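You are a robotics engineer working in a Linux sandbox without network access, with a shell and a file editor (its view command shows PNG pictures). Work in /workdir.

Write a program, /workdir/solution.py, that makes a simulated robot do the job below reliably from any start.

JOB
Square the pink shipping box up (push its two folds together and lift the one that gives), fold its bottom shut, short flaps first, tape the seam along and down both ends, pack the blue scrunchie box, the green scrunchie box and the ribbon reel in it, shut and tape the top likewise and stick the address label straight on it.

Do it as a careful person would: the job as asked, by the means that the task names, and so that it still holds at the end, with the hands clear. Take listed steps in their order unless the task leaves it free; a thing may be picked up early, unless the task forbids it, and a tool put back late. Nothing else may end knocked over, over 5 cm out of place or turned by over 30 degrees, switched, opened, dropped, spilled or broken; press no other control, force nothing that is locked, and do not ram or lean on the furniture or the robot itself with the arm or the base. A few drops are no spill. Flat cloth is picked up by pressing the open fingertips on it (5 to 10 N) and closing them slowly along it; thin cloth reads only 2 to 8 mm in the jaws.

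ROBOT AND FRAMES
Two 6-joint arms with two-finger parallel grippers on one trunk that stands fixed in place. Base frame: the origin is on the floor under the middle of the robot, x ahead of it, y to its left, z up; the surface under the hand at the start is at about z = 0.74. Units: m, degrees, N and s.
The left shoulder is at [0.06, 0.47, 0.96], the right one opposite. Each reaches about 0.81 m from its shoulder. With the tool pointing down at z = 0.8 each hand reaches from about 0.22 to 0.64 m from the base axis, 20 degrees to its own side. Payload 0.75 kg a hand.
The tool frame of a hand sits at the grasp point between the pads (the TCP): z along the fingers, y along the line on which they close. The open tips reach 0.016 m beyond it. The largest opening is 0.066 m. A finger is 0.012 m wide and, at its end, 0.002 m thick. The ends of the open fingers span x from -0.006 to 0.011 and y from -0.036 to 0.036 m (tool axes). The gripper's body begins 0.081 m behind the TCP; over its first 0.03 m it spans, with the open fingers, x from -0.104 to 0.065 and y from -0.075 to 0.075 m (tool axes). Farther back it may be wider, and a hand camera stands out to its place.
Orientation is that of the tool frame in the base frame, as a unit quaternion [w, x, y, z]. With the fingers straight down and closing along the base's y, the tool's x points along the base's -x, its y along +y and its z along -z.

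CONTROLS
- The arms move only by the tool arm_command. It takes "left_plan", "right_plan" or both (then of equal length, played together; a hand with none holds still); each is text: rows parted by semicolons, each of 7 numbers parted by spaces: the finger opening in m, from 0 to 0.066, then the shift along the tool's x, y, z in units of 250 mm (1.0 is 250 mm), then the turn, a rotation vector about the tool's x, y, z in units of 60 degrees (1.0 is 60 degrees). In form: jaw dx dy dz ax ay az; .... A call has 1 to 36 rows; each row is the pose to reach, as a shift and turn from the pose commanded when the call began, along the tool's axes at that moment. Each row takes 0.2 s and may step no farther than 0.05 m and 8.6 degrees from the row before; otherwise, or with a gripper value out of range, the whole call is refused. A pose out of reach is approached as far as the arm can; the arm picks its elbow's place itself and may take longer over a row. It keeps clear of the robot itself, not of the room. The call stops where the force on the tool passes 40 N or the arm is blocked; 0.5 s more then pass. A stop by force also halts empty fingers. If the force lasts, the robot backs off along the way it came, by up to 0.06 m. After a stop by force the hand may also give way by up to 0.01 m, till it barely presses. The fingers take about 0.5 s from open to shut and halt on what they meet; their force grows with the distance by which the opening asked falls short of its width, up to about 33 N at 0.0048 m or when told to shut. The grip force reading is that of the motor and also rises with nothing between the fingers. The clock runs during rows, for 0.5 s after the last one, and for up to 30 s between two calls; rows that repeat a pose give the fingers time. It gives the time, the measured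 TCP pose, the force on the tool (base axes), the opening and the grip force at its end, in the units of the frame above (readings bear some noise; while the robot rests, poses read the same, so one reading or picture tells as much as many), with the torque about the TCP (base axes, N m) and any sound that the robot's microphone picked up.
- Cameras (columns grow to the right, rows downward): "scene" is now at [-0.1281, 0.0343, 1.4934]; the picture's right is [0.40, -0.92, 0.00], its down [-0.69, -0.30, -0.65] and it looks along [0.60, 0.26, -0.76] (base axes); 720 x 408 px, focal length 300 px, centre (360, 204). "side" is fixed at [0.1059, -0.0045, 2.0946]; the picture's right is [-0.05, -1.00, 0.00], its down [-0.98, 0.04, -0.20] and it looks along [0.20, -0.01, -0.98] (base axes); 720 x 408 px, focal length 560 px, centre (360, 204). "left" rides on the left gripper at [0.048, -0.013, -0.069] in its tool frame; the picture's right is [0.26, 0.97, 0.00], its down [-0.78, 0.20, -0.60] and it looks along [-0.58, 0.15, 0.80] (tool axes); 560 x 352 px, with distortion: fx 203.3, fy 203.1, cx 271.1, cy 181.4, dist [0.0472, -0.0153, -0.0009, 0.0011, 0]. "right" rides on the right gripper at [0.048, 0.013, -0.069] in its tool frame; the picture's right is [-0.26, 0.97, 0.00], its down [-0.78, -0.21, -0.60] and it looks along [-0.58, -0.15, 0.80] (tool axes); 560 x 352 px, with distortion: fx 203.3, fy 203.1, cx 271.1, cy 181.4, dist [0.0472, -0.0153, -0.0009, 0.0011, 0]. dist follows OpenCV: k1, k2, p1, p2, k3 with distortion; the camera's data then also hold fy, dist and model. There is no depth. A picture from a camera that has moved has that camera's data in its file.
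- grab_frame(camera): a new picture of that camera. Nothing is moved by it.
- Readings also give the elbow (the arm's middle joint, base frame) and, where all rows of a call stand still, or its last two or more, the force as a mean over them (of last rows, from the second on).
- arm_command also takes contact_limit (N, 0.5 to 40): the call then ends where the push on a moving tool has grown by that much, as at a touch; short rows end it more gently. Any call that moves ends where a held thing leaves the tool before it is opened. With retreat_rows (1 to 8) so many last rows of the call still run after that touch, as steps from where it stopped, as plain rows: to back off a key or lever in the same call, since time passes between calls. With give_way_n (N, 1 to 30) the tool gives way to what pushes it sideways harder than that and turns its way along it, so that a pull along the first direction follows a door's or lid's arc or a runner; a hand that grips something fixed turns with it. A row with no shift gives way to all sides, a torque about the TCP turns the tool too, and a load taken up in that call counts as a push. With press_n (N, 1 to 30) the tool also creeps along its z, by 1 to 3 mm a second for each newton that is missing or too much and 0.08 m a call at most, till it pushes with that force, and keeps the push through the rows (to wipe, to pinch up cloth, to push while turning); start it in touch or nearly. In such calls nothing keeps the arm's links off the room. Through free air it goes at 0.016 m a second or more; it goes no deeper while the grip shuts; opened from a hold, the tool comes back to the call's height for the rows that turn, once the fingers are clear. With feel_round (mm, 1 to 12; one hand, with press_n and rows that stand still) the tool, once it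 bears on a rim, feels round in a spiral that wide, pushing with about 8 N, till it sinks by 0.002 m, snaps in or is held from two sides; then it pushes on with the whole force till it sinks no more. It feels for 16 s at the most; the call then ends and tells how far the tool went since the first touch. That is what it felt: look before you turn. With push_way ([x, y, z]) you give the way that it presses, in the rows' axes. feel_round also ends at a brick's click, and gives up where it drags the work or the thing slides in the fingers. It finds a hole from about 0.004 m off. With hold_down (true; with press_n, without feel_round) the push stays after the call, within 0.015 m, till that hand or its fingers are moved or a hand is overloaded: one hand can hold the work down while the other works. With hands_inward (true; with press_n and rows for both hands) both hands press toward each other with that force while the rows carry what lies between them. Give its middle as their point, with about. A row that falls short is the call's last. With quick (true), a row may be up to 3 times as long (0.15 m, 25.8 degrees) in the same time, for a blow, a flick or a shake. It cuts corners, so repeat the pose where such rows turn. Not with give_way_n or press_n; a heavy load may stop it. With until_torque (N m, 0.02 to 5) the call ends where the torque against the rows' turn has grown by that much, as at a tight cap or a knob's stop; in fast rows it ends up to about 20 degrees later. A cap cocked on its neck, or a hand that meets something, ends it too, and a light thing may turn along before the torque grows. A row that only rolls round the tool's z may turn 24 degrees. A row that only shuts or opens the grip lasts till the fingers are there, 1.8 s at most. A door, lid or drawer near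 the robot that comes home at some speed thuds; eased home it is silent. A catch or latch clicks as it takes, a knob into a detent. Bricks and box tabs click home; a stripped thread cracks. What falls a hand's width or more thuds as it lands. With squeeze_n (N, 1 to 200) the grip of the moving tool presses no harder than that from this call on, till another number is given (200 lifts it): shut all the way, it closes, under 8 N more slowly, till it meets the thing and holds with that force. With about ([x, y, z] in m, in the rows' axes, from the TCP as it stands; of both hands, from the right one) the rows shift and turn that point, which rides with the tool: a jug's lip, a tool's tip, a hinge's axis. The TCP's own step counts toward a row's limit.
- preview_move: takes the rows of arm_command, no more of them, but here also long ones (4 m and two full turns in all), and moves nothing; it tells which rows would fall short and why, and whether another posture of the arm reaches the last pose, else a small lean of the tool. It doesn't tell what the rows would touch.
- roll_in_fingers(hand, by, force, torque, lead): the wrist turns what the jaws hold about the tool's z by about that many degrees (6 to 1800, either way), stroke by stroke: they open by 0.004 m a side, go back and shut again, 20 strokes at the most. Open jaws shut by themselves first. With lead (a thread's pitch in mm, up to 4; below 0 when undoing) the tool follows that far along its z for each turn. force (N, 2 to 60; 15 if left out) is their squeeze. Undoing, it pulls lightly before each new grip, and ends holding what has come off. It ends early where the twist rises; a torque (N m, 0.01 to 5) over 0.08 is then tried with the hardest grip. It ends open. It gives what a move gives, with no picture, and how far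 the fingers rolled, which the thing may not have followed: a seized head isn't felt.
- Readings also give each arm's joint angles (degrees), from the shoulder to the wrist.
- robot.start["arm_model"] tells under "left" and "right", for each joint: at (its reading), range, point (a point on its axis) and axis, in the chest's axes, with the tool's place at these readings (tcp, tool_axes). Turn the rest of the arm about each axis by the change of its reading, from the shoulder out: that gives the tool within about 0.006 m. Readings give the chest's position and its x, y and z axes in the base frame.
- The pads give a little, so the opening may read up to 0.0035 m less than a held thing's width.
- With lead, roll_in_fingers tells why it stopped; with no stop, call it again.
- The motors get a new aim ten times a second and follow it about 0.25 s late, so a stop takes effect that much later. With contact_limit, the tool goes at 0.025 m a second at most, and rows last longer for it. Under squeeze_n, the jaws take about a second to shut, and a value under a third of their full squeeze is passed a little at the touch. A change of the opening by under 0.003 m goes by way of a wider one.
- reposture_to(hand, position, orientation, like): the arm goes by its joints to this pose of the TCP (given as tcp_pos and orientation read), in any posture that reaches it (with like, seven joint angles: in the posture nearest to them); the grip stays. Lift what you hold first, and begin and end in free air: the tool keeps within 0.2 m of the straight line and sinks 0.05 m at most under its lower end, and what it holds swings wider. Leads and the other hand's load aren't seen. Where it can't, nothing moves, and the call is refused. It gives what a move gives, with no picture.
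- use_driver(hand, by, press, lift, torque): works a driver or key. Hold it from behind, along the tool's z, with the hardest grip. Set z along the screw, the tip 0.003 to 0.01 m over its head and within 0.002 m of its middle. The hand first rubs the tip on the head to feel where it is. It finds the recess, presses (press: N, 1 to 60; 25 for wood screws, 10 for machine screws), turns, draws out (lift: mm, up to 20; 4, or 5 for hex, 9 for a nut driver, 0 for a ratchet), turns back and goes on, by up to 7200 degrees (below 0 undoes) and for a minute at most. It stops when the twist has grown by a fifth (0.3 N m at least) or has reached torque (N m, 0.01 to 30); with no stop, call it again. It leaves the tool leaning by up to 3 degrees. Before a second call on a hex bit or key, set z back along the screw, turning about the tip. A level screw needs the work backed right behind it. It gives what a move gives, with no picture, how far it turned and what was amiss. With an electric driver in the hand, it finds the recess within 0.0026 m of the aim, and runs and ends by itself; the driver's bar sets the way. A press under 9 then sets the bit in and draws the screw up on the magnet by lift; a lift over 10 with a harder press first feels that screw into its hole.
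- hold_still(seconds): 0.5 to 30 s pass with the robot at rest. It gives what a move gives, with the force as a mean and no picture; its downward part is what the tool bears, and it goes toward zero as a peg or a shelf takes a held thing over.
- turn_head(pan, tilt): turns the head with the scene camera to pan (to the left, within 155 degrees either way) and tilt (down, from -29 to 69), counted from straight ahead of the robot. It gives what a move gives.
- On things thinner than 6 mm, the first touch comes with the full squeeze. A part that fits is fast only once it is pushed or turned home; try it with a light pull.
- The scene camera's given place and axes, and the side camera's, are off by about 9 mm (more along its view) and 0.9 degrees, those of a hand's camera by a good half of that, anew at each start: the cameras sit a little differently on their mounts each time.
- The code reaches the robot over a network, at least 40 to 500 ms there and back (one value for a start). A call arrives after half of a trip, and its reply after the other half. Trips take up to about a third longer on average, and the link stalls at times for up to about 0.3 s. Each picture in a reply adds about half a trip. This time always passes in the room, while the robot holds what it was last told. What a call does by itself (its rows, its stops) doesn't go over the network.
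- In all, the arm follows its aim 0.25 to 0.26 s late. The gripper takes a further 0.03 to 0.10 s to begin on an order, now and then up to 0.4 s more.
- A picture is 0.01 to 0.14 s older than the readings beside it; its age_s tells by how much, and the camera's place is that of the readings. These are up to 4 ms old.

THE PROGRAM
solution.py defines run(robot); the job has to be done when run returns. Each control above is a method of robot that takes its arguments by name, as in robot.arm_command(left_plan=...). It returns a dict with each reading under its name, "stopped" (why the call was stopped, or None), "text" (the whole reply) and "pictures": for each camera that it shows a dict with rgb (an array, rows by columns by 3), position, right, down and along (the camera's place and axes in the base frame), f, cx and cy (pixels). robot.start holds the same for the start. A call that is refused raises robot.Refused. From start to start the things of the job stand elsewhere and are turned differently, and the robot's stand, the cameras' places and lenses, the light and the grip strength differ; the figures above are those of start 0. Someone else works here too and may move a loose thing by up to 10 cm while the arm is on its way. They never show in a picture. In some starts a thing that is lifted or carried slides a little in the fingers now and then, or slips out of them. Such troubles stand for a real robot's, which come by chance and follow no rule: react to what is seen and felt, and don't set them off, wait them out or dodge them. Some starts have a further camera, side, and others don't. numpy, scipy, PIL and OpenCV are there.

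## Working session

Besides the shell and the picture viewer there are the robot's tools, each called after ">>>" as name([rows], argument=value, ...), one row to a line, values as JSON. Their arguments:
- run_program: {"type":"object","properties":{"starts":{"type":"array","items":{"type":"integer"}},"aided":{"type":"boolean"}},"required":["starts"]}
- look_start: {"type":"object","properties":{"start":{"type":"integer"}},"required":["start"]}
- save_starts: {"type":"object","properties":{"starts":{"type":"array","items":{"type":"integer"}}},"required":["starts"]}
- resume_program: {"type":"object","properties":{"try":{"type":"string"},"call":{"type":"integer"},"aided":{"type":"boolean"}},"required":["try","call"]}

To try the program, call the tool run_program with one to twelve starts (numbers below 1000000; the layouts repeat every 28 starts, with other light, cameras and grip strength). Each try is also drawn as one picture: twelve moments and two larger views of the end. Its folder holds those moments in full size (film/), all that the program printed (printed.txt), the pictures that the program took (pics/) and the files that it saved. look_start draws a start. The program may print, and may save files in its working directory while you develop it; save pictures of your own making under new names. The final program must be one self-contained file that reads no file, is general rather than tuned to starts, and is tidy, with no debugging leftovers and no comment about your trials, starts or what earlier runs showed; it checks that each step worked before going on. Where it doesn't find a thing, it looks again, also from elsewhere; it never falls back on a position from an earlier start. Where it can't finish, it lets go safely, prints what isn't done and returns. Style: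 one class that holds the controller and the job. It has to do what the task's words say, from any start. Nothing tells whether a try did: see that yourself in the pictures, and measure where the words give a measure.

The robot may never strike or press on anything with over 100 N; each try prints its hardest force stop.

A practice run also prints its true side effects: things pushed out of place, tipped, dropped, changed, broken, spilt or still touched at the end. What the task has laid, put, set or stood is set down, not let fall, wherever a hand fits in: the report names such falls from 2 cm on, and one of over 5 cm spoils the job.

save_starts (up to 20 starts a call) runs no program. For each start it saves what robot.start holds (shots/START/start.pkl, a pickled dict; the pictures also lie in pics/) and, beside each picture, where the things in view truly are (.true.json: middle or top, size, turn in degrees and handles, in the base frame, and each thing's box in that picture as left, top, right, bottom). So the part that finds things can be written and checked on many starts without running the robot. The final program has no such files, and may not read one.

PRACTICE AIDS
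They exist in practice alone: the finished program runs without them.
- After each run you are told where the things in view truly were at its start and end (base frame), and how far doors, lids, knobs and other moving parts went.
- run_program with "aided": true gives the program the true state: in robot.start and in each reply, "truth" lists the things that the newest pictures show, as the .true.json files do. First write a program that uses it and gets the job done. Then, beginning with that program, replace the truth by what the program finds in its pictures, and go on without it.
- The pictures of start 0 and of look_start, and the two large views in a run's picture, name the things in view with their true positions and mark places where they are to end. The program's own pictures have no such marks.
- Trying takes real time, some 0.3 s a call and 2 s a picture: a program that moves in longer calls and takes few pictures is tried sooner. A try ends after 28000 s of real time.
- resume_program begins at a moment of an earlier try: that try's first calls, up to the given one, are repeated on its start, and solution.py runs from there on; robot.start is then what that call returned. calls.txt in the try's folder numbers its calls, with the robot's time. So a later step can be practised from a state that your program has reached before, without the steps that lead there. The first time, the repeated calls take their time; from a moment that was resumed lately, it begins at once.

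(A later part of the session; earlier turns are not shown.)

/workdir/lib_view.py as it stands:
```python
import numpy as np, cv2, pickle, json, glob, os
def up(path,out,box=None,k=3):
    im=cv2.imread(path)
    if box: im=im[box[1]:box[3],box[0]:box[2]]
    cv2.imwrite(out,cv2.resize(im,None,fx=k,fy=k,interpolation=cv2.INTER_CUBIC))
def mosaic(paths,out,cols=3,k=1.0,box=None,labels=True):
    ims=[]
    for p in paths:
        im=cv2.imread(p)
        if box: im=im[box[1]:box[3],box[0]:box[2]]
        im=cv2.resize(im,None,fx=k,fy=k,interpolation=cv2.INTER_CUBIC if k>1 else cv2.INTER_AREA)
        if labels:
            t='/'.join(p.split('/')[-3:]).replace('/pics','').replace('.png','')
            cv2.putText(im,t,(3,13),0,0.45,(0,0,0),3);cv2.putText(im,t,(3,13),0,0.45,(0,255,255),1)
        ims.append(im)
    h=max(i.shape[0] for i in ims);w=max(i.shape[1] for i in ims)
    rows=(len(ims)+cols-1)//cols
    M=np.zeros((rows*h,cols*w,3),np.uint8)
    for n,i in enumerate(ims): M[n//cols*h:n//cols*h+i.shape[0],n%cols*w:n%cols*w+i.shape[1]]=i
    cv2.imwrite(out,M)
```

View /workdir/tmp/a.png

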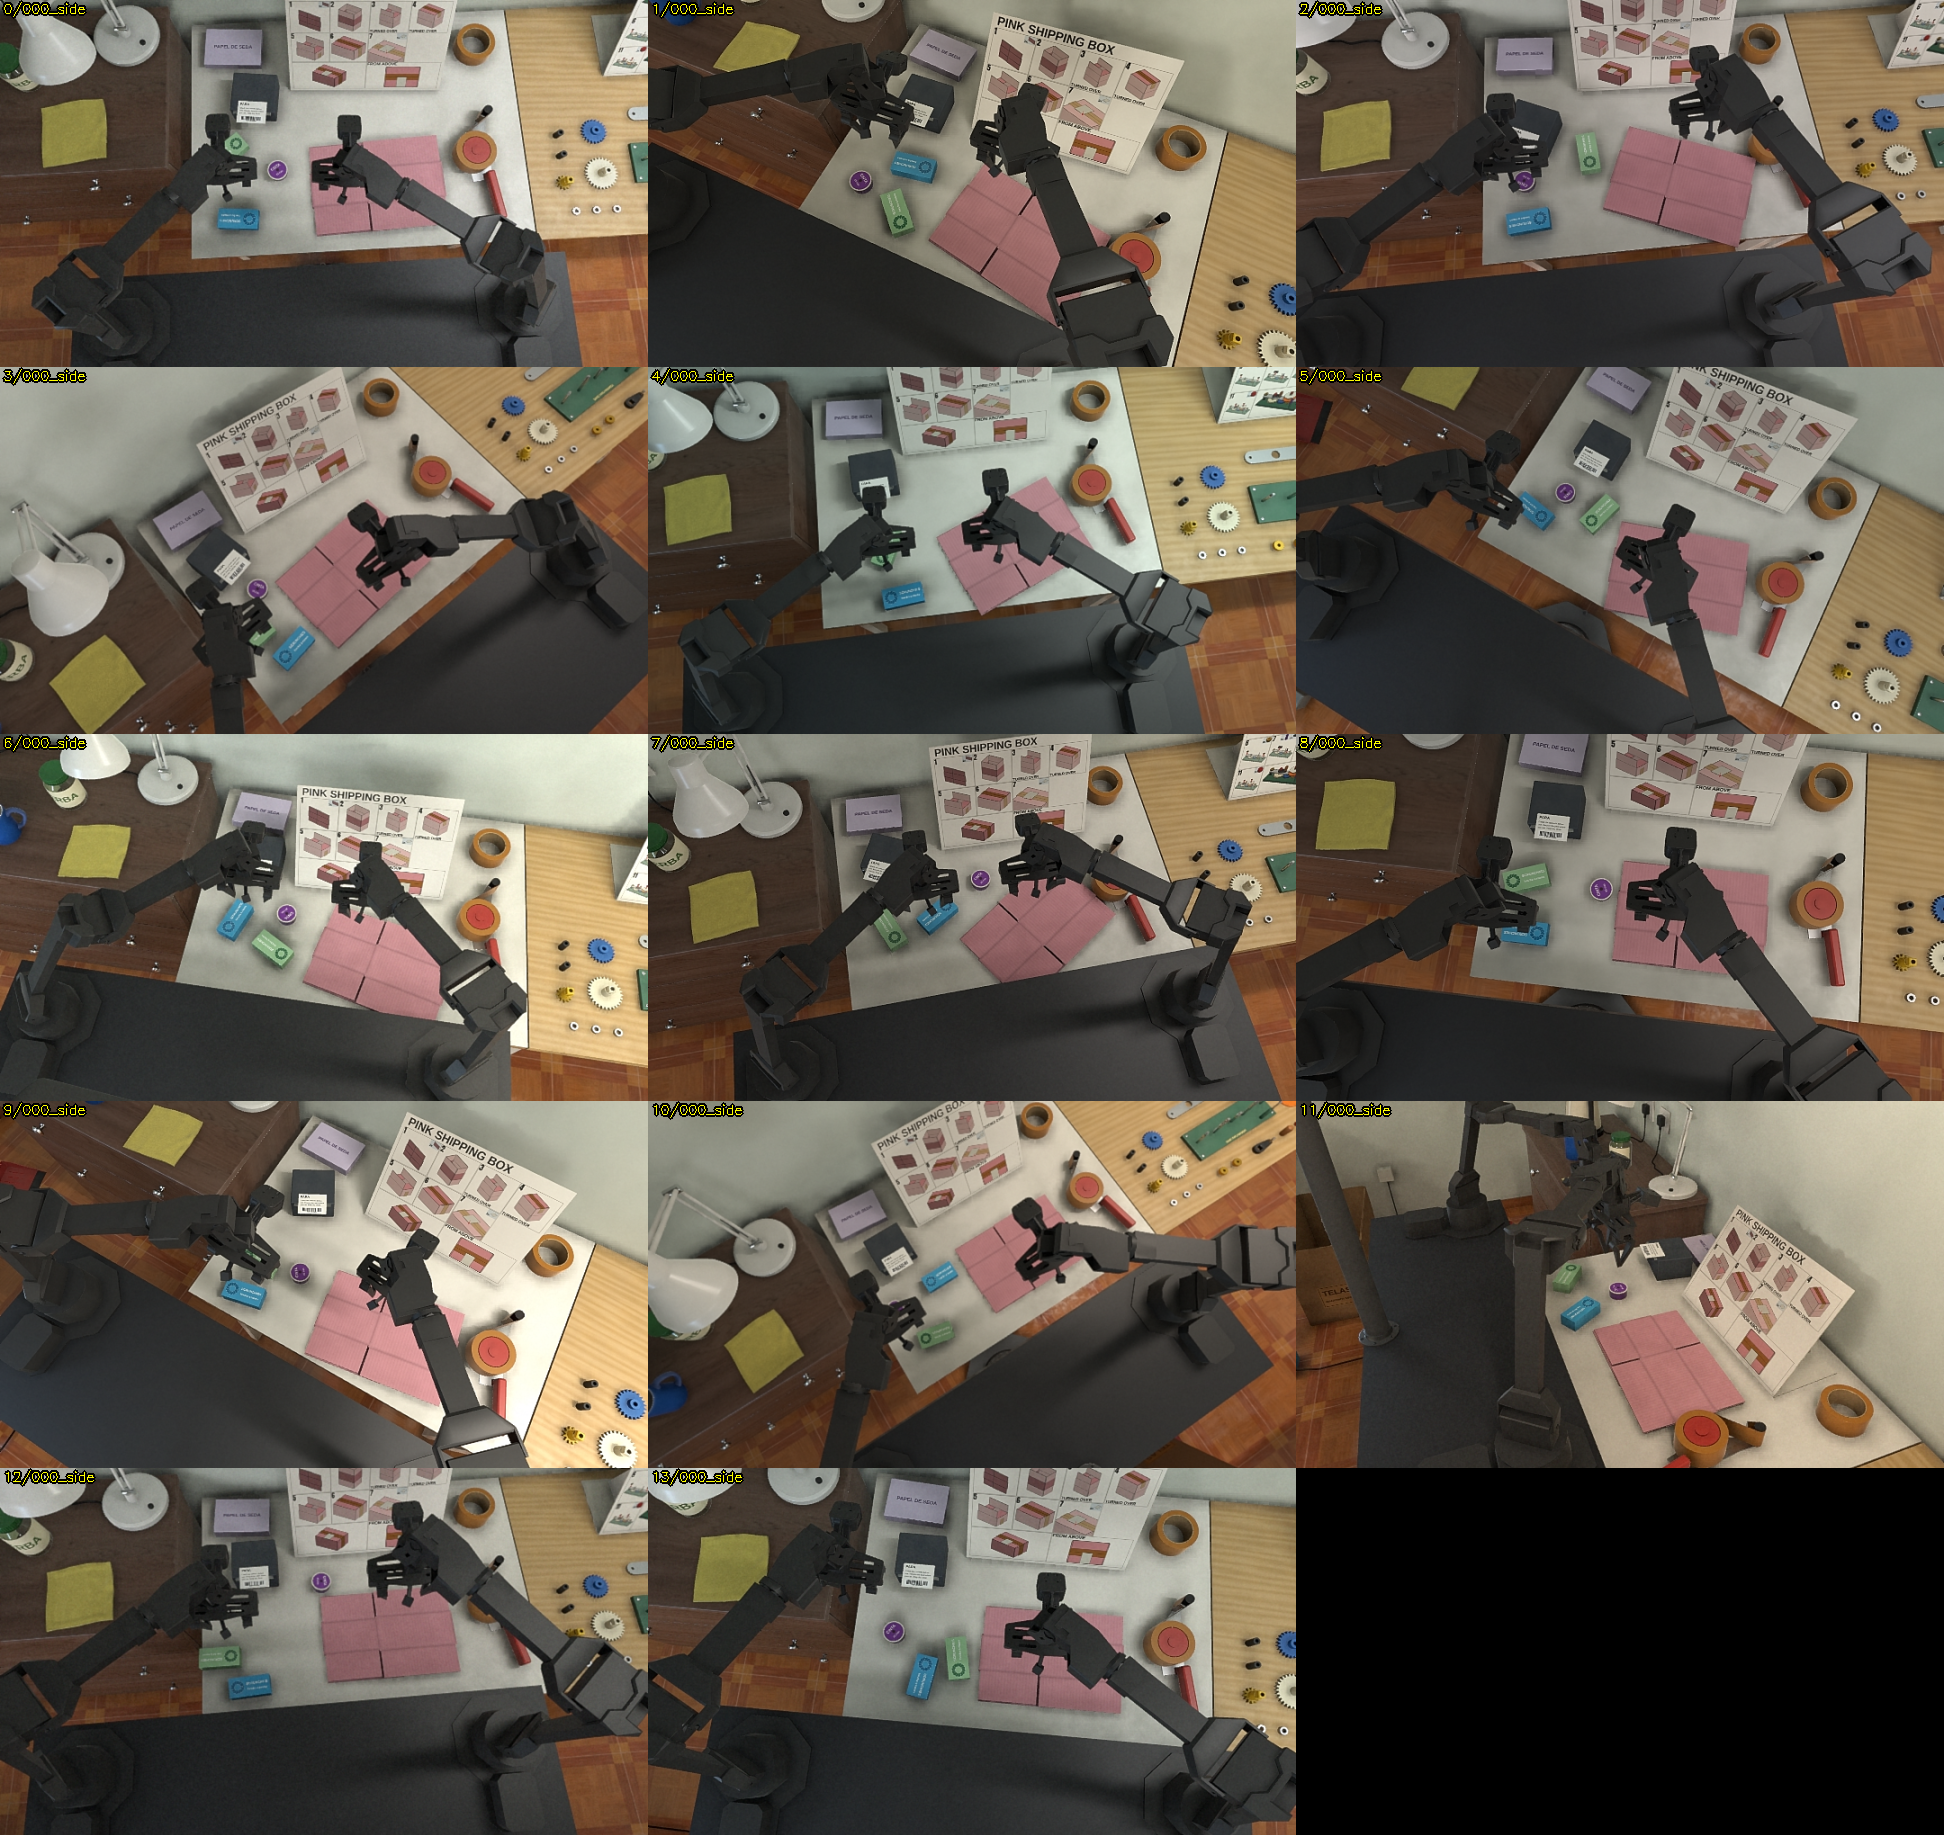

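View /workdir/tmp/b.png

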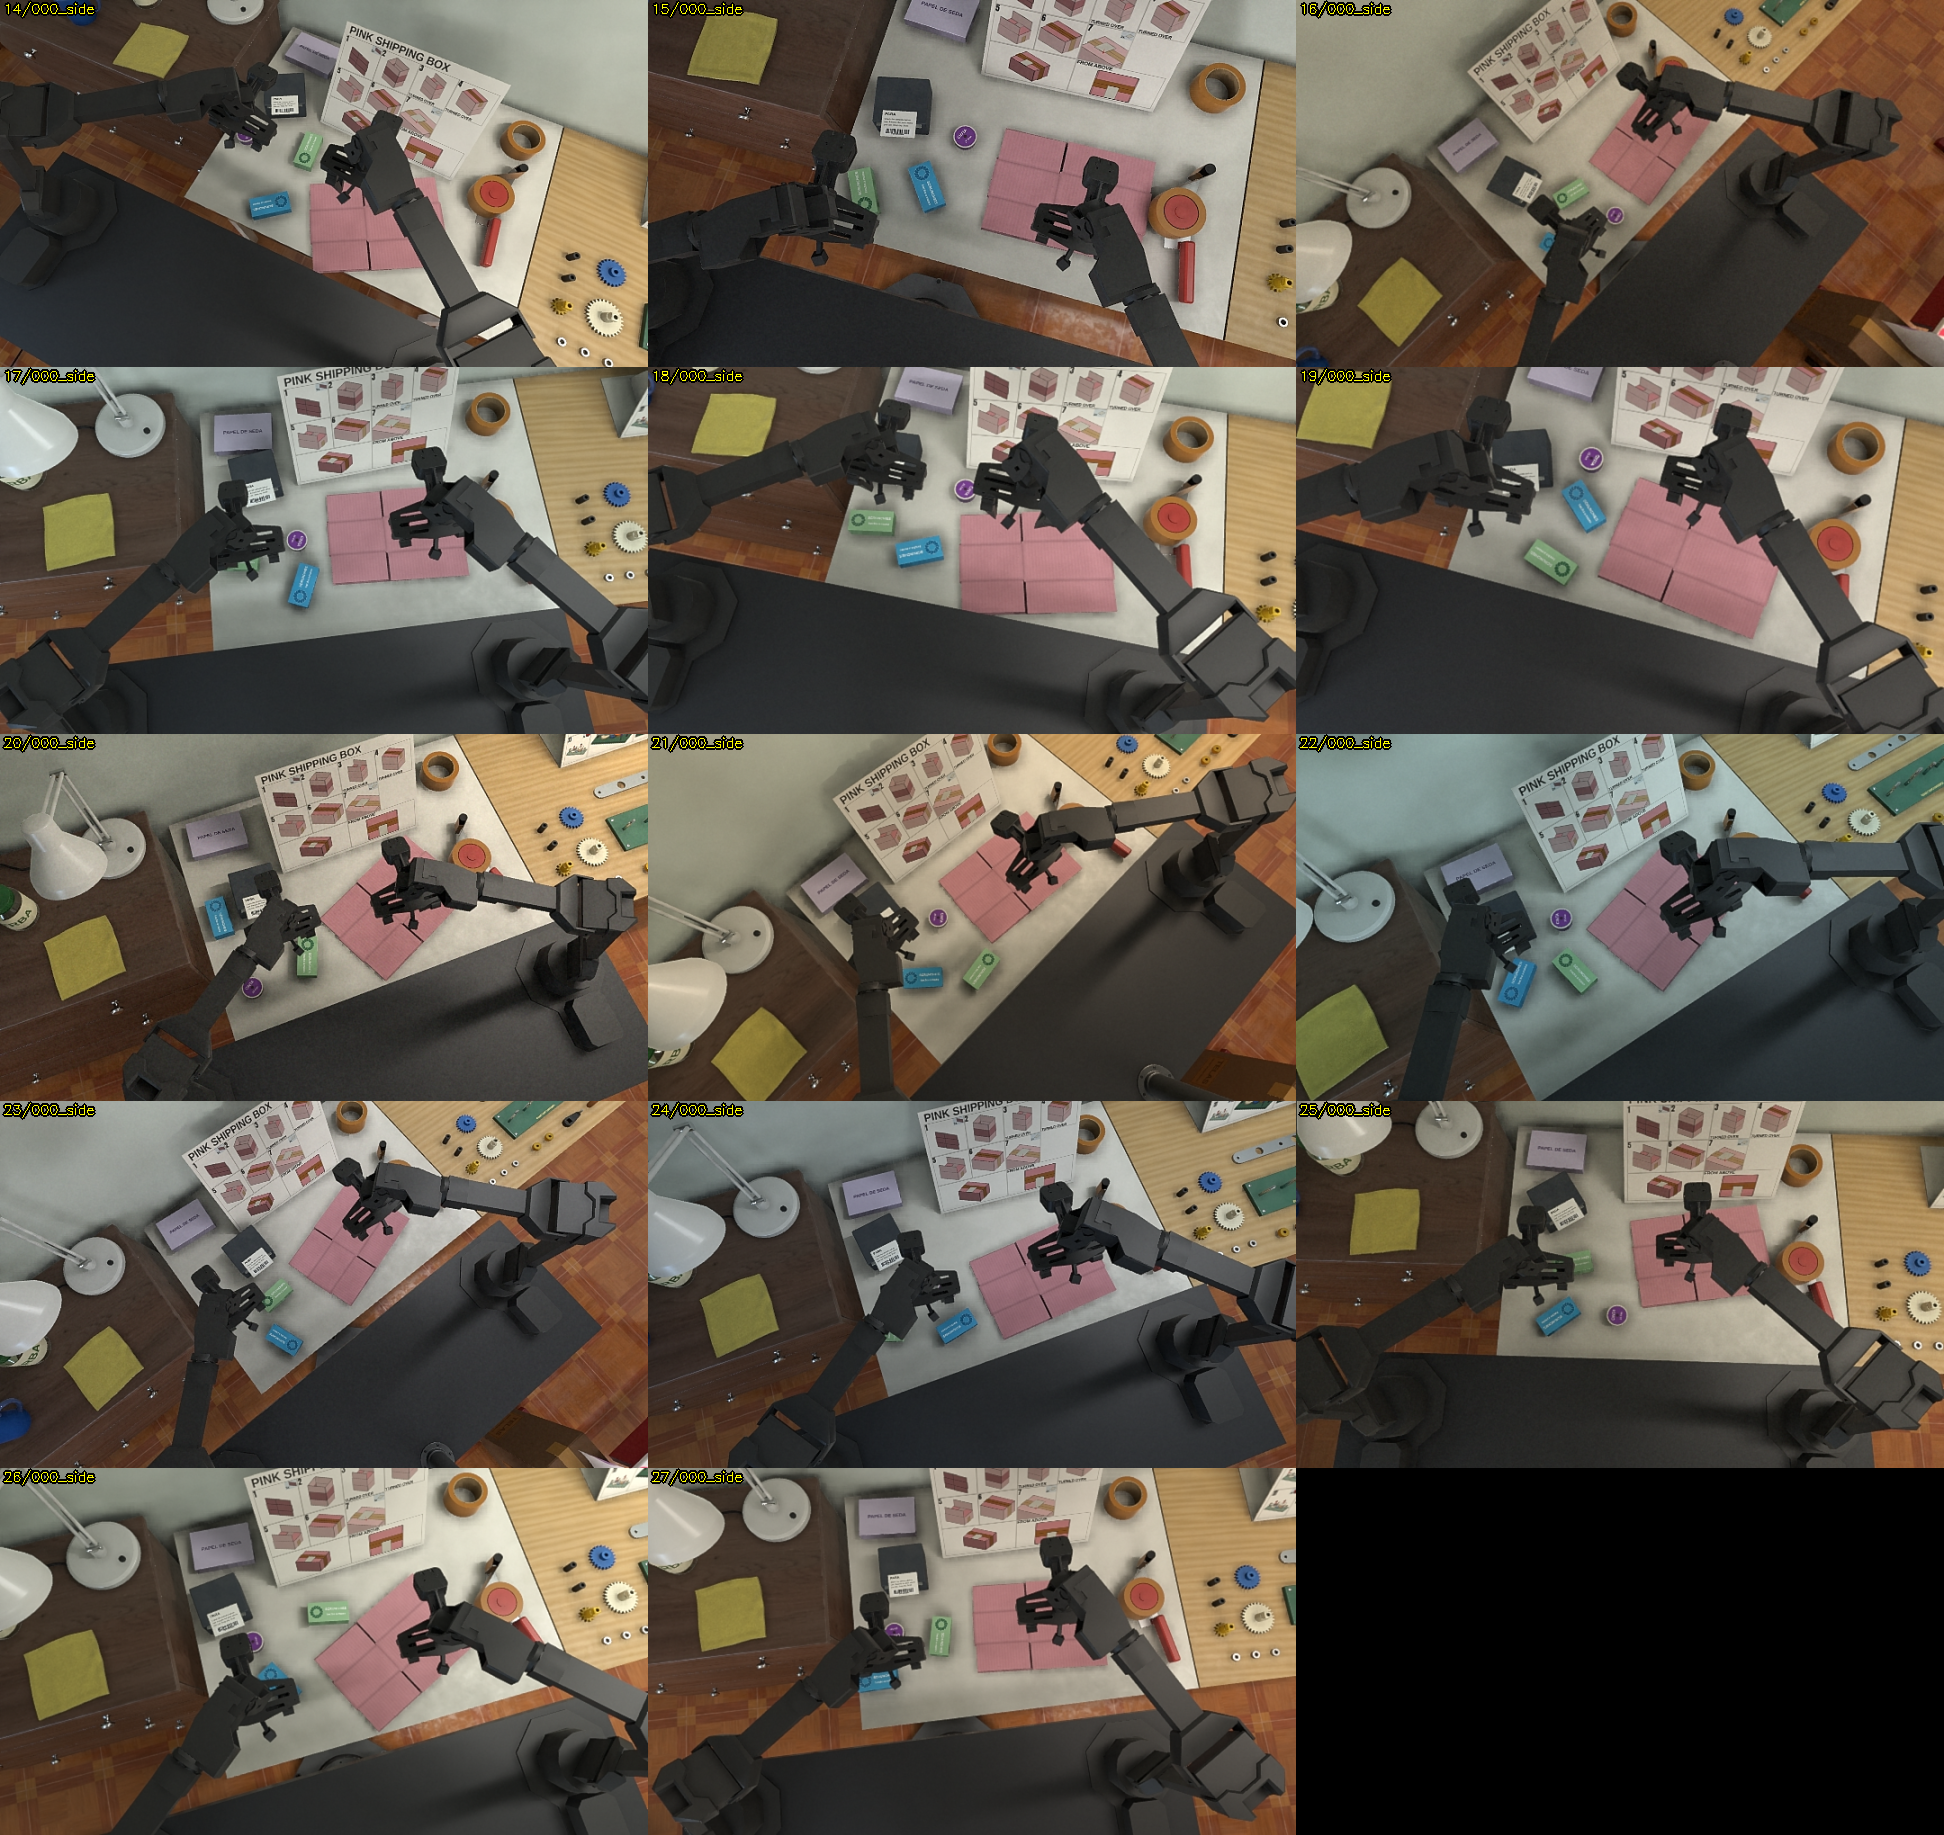

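```bash
cd /workdir; cat > solution.py <<'E'
import numpy as np, os, sys, time
from scipy.spatial.transform import Rotation as Rot
def q2R(q): return Rot.from_quat([q[1],q[2],q[3],q[0]]).as_matrix()
def R2q(R):
    q=Rot.from_matrix(R).as_quat(); return [q[3],q[0],q[1],q[2]]
DOWN=np.diag([-1.,1,-1])
def rz(a): return Rot.from_euler('z',a,degrees=True).as_matrix()
def ry(a): return Rot.from_euler('y',a,degrees=True).as_matrix()
def rx(a): return Rot.from_euler('x',a,degrees=True).as_matrix()
class C:
    def __init__(s,robot):
        s.r=robot; s.last=robot.start
        s.p={h:np.array(robot.start[h+'_tcp_pos']) for h in('left','right')}
        s.R={h:q2R(robot.start[h+'_orientation']) for h in('left','right')}
    def move(s,h,p,R,jaw=0.066,**kw):
        dp=s.R[h].T@(np.array(p)-s.p[h]); dr=Rot.from_matrix(s.R[h].T@R).as_rotvec(degrees=True)
        n=int(max(1,np.ceil(np.linalg.norm(dp)/0.03),np.ceil(np.linalg.norm(dr)/7)))
        rows=[' '.join('%.5f'%v for v in [jaw,*(dp*k/n/0.25),*(dr*k/n/60)]) for k in range(1,n+1)]
        t=time.time()
        s.last=s.r.arm_command(**{h+'_plan':'; '.join(rows)},**kw)
        s.p[h]=np.array(p,float); s.R[h]=R
        print('real',time.time()-t,'cmd',p,np.round(R2q(R),3),'got',s.last[h+'_tcp_pos'],s.last[h+'_orientation'],list(s.last['pictures']))
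        return s.last
def run(robot):
    print(os.getcwd(), os.listdir('.'), sys.version, [a for a in dir(robot) if not a.startswith('_')])
    print(robot.start.get('truth'))
    c=C(robot)
    r=c.move('right',[0.33,-0.46,0.92],DOWN)
    print(r['text']); print(r.keys())
    r=robot.grab_frame(camera='right'); print(r['text']); print(r.keys())
    print(robot.preview_move(right_plan='0.066 -2 0 0 0 0 0')['text'])
    c.move('right',[0.44,-0.47,0.86],DOWN); robot.grab_frame(camera='right')
    c.move('right',[0.45,-0.40,0.86],rz(-80)@DOWN); robot.grab_frame(camera='right')
    c.move('right',[0.40,-0.53,0.86],rz(70)@DOWN); robot.grab_frame(camera='right')
    c.move('right',[0.55,-0.20,0.96],ry(-30)@DOWN); robot.grab_frame(camera='right')
    c.move('left',[0.52,0.165,0.86],ry(-20)@DOWN); robot.grab_frame(camera='left')
    c.move('left',[0.56,0.26,0.86],rz(-70)@ry(-30)@DOWN); robot.grab_frame(camera='left')
    r=robot.turn_head(pan=0,tilt=55); print(r['text'])
    robot.grab_frame(camera='scene')
E
```

```text
(no output)
```

>>> run_program(starts=[0], aided=true)

```text
start 0: the program ran to its end; ended at 26 s after 17 calls; force stops 0; side effects: none; picture: runs/003_start0/film.png
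truly, at the start (base frame, m): pink shipping box middle [0.386, -0.09, 0.742], turned -88.0 degrees; scrunchie box middle [0.313, 0.212, 0.757], turned 85.0 degrees; pink shipping box inside top [0.344, -0.091, 0.818], turned -88.0 degrees; scrunchie box middle [0.499, 0.237, 0.757], turned 128.0 degrees; ribbon reel middle [0.44, 0.104, 0.753], turned -57.0 degrees; address label middle [0.59, 0.163, 0.816], turned -96.0 degrees; pink shipping box left bottom flap middle [0.302, -0.063, 0.748], turned to 0.0 degrees (shut 90.0, open 0.0); pink shipping box left wall middle [0.385, -0.06, 0.748], turned to 2.0 degrees (shut 90.0, open 0.0); pink shipping box front bottom flap middle [0.299, -0.093, 0.742], turned to 0.0 degrees (shut 90.0, open 0.0); pink shipping box left top flap middle [0.467, -0.057, 0.748], turned to 0.0 degrees (shut 90.0, open 0.0); pink shipping box front top flap middle [0.472, -0.087, 0.742], turned to 0.0 degrees (shut 90.0, open 0.0); pink shipping box back wall middle [0.391, -0.239, 0.751], turned to 178.0 degrees (shut 90.0, open 0.0); pink shipping box back bottom flap middle [0.305, -0.243, 0.751], turned to 0.0 degrees (shut 90.0, open 0.0); pink shipping box back top flap middle [0.477, -0.236, 0.751], turned to 0.0 degrees (shut 90.0, open 0.0); label feeder middle [0.643, 0.157, 0.777], turned -96.0 degrees
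truly, at the end (base frame, m): pink shipping box middle [0.386, -0.09, 0.742], turned -88.0 degrees; scrunchie box middle [0.313, 0.212, 0.757], turned 85.0 degrees; pink shipping box inside top [0.344, -0.091, 0.818], turned -88.0 degrees; scrunchie box middle [0.499, 0.237, 0.757], turned 128.0 degrees; ribbon reel middle [0.44, 0.104, 0.753], turned -57.0 degrees; address label middle [0.59, 0.163, 0.816], turned -96.0 degrees; label feeder middle [0.643, 0.157, 0.777], turned -96.0 degrees; pink shipping box back top flap middle [0.477, -0.236, 0.751], turned to 0.0 degrees (shut 90.0, open 0.0); shipping box leaflet middle [0.76, -0.155, 0.873], turned -93.0 degrees; pink shipping box front top flap middle [0.472, -0.087, 0.742], turned to 0.0 degrees (shut 90.0, open 0.0); pink shipping box back wall middle [0.391, -0.239, 0.751], turned to 178.0 degrees (shut 90.0, open 0.0); pink shipping box left top flap middle [0.467, -0.057, 0.748], turned to 0.0 degrees (shut 90.0, open 0.0); tissue paper pack middle [0.807, 0.217, 0.754], turned -94.0 degrees; desk lamp switch middle [0.773, 0.433, 0.882], slid to -0.0 (shut 0.0, open 0.002); pink shipping box left wall middle [0.385, -0.06, 0.748], turned to 2.0 degrees (shut 90.0, open 0.0); desk lamp middle [0.701, 0.48, 1.088], turned -90.0 degrees
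truly, parts that move: pink shipping box left bottom flap turns from 90 (shut) to 0 (open) degrees: 0 at the start, 0 to 0 on the way, 0 at the end; pink shipping box left wall turns from 90 (shut) to 0 (open) degrees: 2 at the start, 2 to 2 on the way, 2 at the end; pink shipping box front bottom flap turns from 90 (shut) to 0 (open) degrees: 0 at the start, 0 to 0 on the way, 0 at the end; pink shipping box left top flap turns from 90 (shut) to 0 (open) degrees: 0 at the start, 0 to 0 on the way, 0 at the end; pink shipping box front top flap turns from 90 (shut) to 0 (open) degrees: 0 at the start, 0 to 0 on the way, 0 at the end; pink shipping box back wall turns from 90 (shut) to 0 (open) degrees: 178 at the start, 178 to 178 on the way, 178 at the end; pink shipping box back bottom flap turns from 90 (shut) to 0 (open) degrees: 0 at the start, 0 to 0 on the way, 0 at the end; pink shipping box back top flap turns from 90 (shut) to 0 (open) degrees: 0 at the start, 0 to 0 on the way, 0 at the end
4, -8.7, 0.0, 128.8, 1.0, 60.7, 1.6]
right_elbow: [0.074, -0.4691, 1.2661]
right joints allow a turn about the tool's z of: [170.0, -170.0]
chest position: [-0.0, 0.0001, 0.9598]
chest axes: [[1.0, 0.0, 0.0], [0.0, 1.0, 0.0], [0.0, 0.0, 1.0]]
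head pan, tilt: [23.5, 49.2]
dict_keys(['stopped', 'text', 't', 'left_tcp_pos', 'left_orientation', 'left_wrist_force', 'left_torque', 'left_gripper_width', 'left_grip_force', 'left_joint angles', 'left_elbow', 'right_tcp_pos', 'right_orientation', 'right_wrist_force', 'right_torque', 'right_gripper_width', 'right_grip_force', 'right_joint angles', 'right_elbow', "right joints allow a turn about the tool's z of", 'chest position', 'chest axes', 'head pan, tilt', 'truth', 'pictures'])
taken
dict_keys(['stopped', 'text', 'taken', 'truth', 'pictures'])
right hand would fall short: row 1 (row 1: the arm is stretched; short by 0.187 m and 0.0 degrees; no clear posture reaches the last pose from here)
real 2.7188518047332764 cmd [0.44, -0.47, 0.86] [0. 0. 1. 0.] got [0.4344, -0.4653, 0.8608] [-0.004, -0.002, 1.0, 0.008] []
real 4.662727117538452 cmd [0.45, -0.4, 0.86] [0.    0.643 0.766 0.   ] got [0.448, -0.3986, 0.8614] [-0.006, 0.64, 0.768, 0.006] []
real 7.2334184646606445 cmd [0.4, -0.53, 0.86] [ 0.    -0.574  0.819  0.   ] got [0.3994, -0.5257, 0.8522] [-0.003, -0.574, 0.818, 0.015] []
real 4.339984655380249 cmd [0.55, -0.2, 0.96] [0.259 0.    0.966 0.   ] got [0.549, -0.2015, 0.9635] [0.259, 0.001, 0.966, 0.005] []
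real 3.208953619003296 cmd [0.52, 0.165, 0.86] [0.174 0.    0.985 0.   ] got [0.5156, 0.1665, 0.8632] [0.167, 0.002, 0.986, 0.0] []
real 3.1146395206451416 cmd [0.56, 0.26, 0.86] [ 0.212  0.554  0.791 -0.148] got [0.5576, 0.2578, 0.8616] [0.215, 0.552, 0.791, -0.151] []
t: 25.6
left_tcp_pos: [0.5582, 0.2577, 0.8619]
left_orientation: [0.215, 0.552, 0.791, -0.153]
left_wrist_force: [-11.2, 2.6, 1.2]
left_torque: [0.08, -0.26, 0.12]
left_gripper_width: 0.066
left_grip_force: 0.0
left_joint angles: [14.1, 33.4, 0.0, 85.1, 34.2, 48.7, -75.9]
left_elbow: [0.2691, 0.4179, 1.1781]
right_tcp_pos: [0.5496, -0.2008, 0.964]
right_orientation: [0.259, 0.002, 0.966, 0.005]
right_wrist_force: [-5.7, -5.4, -0.2]
right_torque: [0.1, -0.11, 0.05]
right_gripper_width: 0.066
right_grip_force: 0.0
right_joint angles: [34.5, 25.1, 0.0, 78.3, -20.3, 52.8, 43.6]
right_elbow: [0.2091, -0.368, 1.2061]
chest position: [-0.0, 0.0001, 0.9598]
chest axes: [[1.0, 0.0, 0.0], [0.0, 1.0, 0.0], [0.0, 0.0, 1.0]]
head pan, tilt: [0.1, 54.9]
```

```bash
cd /workdir; ls runs/*; ls runs/003_start0/*; cat runs/003_start0/calls.txt; head -c 5000 runs/003_start0/printed.txt | cut -c1-600
```

```text
calls.txt
film
film.png
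pics
printed.txt
solution.py
runs/003_start0/calls.txt
runs/003_start0/film.png
runs/003_start0/printed.txt
runs/003_start0/solution.py

runs/003_start0/film:
00_0s.png
01_0s.png
02_6s.png
03_6s.png
04_14s.png
05_14s.png
06_21s.png
07_21s.png
08_26s.png
09_26s.png
10_26s.png
11_26s.png

runs/003_start0/pics:
000_left.json
000_left.png
000_right.json
000_right.png
000_scene.json
000_scene.png
000_side.json
000_side.png
002_right.json
002_right.png
006_right.json
006_right.png
008_right.json
008_right.png
011_right.json
011_right.png
013_right.json
013_right.png
016_left.json
016_left.png
018_left.json
018_left.png
020_scene.json
020_scene.png
1 3.5 s arm_command
2 3.6 s grab_frame
3 3.9 s preview_move
4 5.7 s arm_command
5 5.8 s grab_frame
6 9.0 s arm_command
7 9.2 s grab_frame
8 14.4 s arm_command
9 14.6 s grab_frame
10 18.2 s arm_command
11 18.4 s grab_frame
12 20.6 s arm_command
13 20.8 s grab_frame
14 23.8 s arm_command
15 24.0 s grab_frame
16 25.6 s turn_head
17 25.8 s grab_frame
/workdir/runs/003_start0 ['.link', 'solution.py', 'printed.txt', 'pics'] 3.13.15 (main, Aug  5 2026, 12:25:43) [GCC 15.3.0] ['Refused', 'start']
[{'name': 'pink shipping box', 'centre': [0.386, -0.09, 0.742], 'size': [0.21, 0.096, 0.004], 'yaw': -88.0, 'tilt': 0, 'foot_top_z': [0.74, 0.743]}, {'name': 'scrunchie box', 'centre': [0.313, 0.212, 0.757], 'size': [0.105, 0.052, 0.034], 'yaw': 85.0, 'tilt': 0, 'foot_top_z': [0.74, 0.774]}, {'name': 'pink shipping box inside', 'top': [0.344, -0.091, 0.818], 'size': [0.198, 0.138], 'yaw': -88.0}, {'name': 'scrunchie box', 'centre': [0.499, 0.237, 0.757], 'size': [0.105, 0.052, 0.034], 'yaw': 128.0, 'tilt': 0, 'foot_top_z': [0.74, 0.774]}, {'name': 'ribbon reel', 'centre': [0.44, 0.104, 0.753],
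real 4.953531980514526 cmd [0.33, -0.46, 0.92] [0. 0. 1. 0.] got [0.3297, -0.4554, 0.9154] [-0.008, -0.002, 1.0, 0.007] []
t: 3.5
left_tcp_pos: [0.3669, 0.2013, 0.9949]
left_orientation: [-0.004, 0.0, 1.0, 0.004]
left_wrist_force: [-2.2, 2.4, -0.9]
left_torque: [-0.09, -0.05, 0.03]
left_gripper_width: 0.066
left_grip_force: 0.0
left_joint angles: [41.2, 10.7, 0.0, 88.7, 0.1, 81.2, 41.1]
left_elbow: [0.146, 0.3949, 1.2439]
right_tcp_pos: [0.3297, -0.4554, 0.9154]
right_orientation: [-0.008, -0.002, 1.0, 0.007]
right_wrist_force: [9.7, 0.1, -0.6]
right_torque: [-0.05, 0.21, 0.02]
right_gripper_width: 0.066
right_grip_force: 0.0
right_joint angles: [2.4, -8.7, 0.0, 128.8, 1.0, 60.7, 1.6]
right_elbow: [0.074, -0.4691, 1.2661]
right joints allow a turn about the tool's z of: [170.0, -170.0]
chest position: [-0.0, 0.0001, 0.9598]
chest axes: [[1.0, 0.0, 0.0], [0.0, 1.0, 0.0], [0.0, 0.0, 1.0]]
head pan, tilt: [23.5, 49.2]
dict_keys(['stopped', 'text', 't', 'left_tcp_pos', 'left_orientation', 'left_wrist_force', 'left_torque', 'left_gripper_width', 'left_grip_force', 'left_joint angles', 'left_elbow', 'right_tcp_pos', 'right_orientation', 'right_wrist_force', 'right_torque', 'right_gripper_width', 'right_grip_force', 'right_joint angles', 'right_elbow', "right joints allow a turn about the tool's z of", 'chest position', 'chest axes', 'head pan, tilt', 'truth', 'pictures'])
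taken
dict_keys(['stopped', 'text', 'taken', 'truth', 'pictures'])
right hand would fall short: row 1 (row 1: the arm is stretched; short by 0.187 m and 0.0 degrees; no clear posture reaches the last pose from here)
real 2.7188518047332764 cmd [0.44, -0.47, 0.86] [0. 0. 1. 0.] got [0.4344, -0.4653, 0.8608] [-0.004, -0.002, 1.0, 0.008] []
real 4.662727117538452 cmd [0.45, -0.4, 0.86] [0.    0.643 0.766 0.   ] got [0.448, -0.3986, 0.8614] [-0.006, 0.64, 0.768, 0.006] []
real 7.2334184646606445 cmd [0.4, -0.53, 0.86] [ 0.    -0.574  0.819  0.   ] got [0.3994, -0.5257, 0.8522] [-0.003, -0.574, 0.818, 0.015] []
real 4.339984655380249 cmd [0.55, -0.2, 0.96] [0.259 0.    0.966 0.   ] got [0.549, -0.2015
```

```bash
cd /workdir; python3 -c "
from lib_view import *
P='runs/003_start0/pics/'
mosaic([P+n for n in ['002_right.png','006_right.png','008_right.png','011_right.png']],'tmp/a.png',2,1.7)
mosaic([P+n for n in ['013_right.png','016_left.png','018_left.png','020_scene.png']],'tmp/b.png',2,1.4)
"
```

```text
(no output)
```

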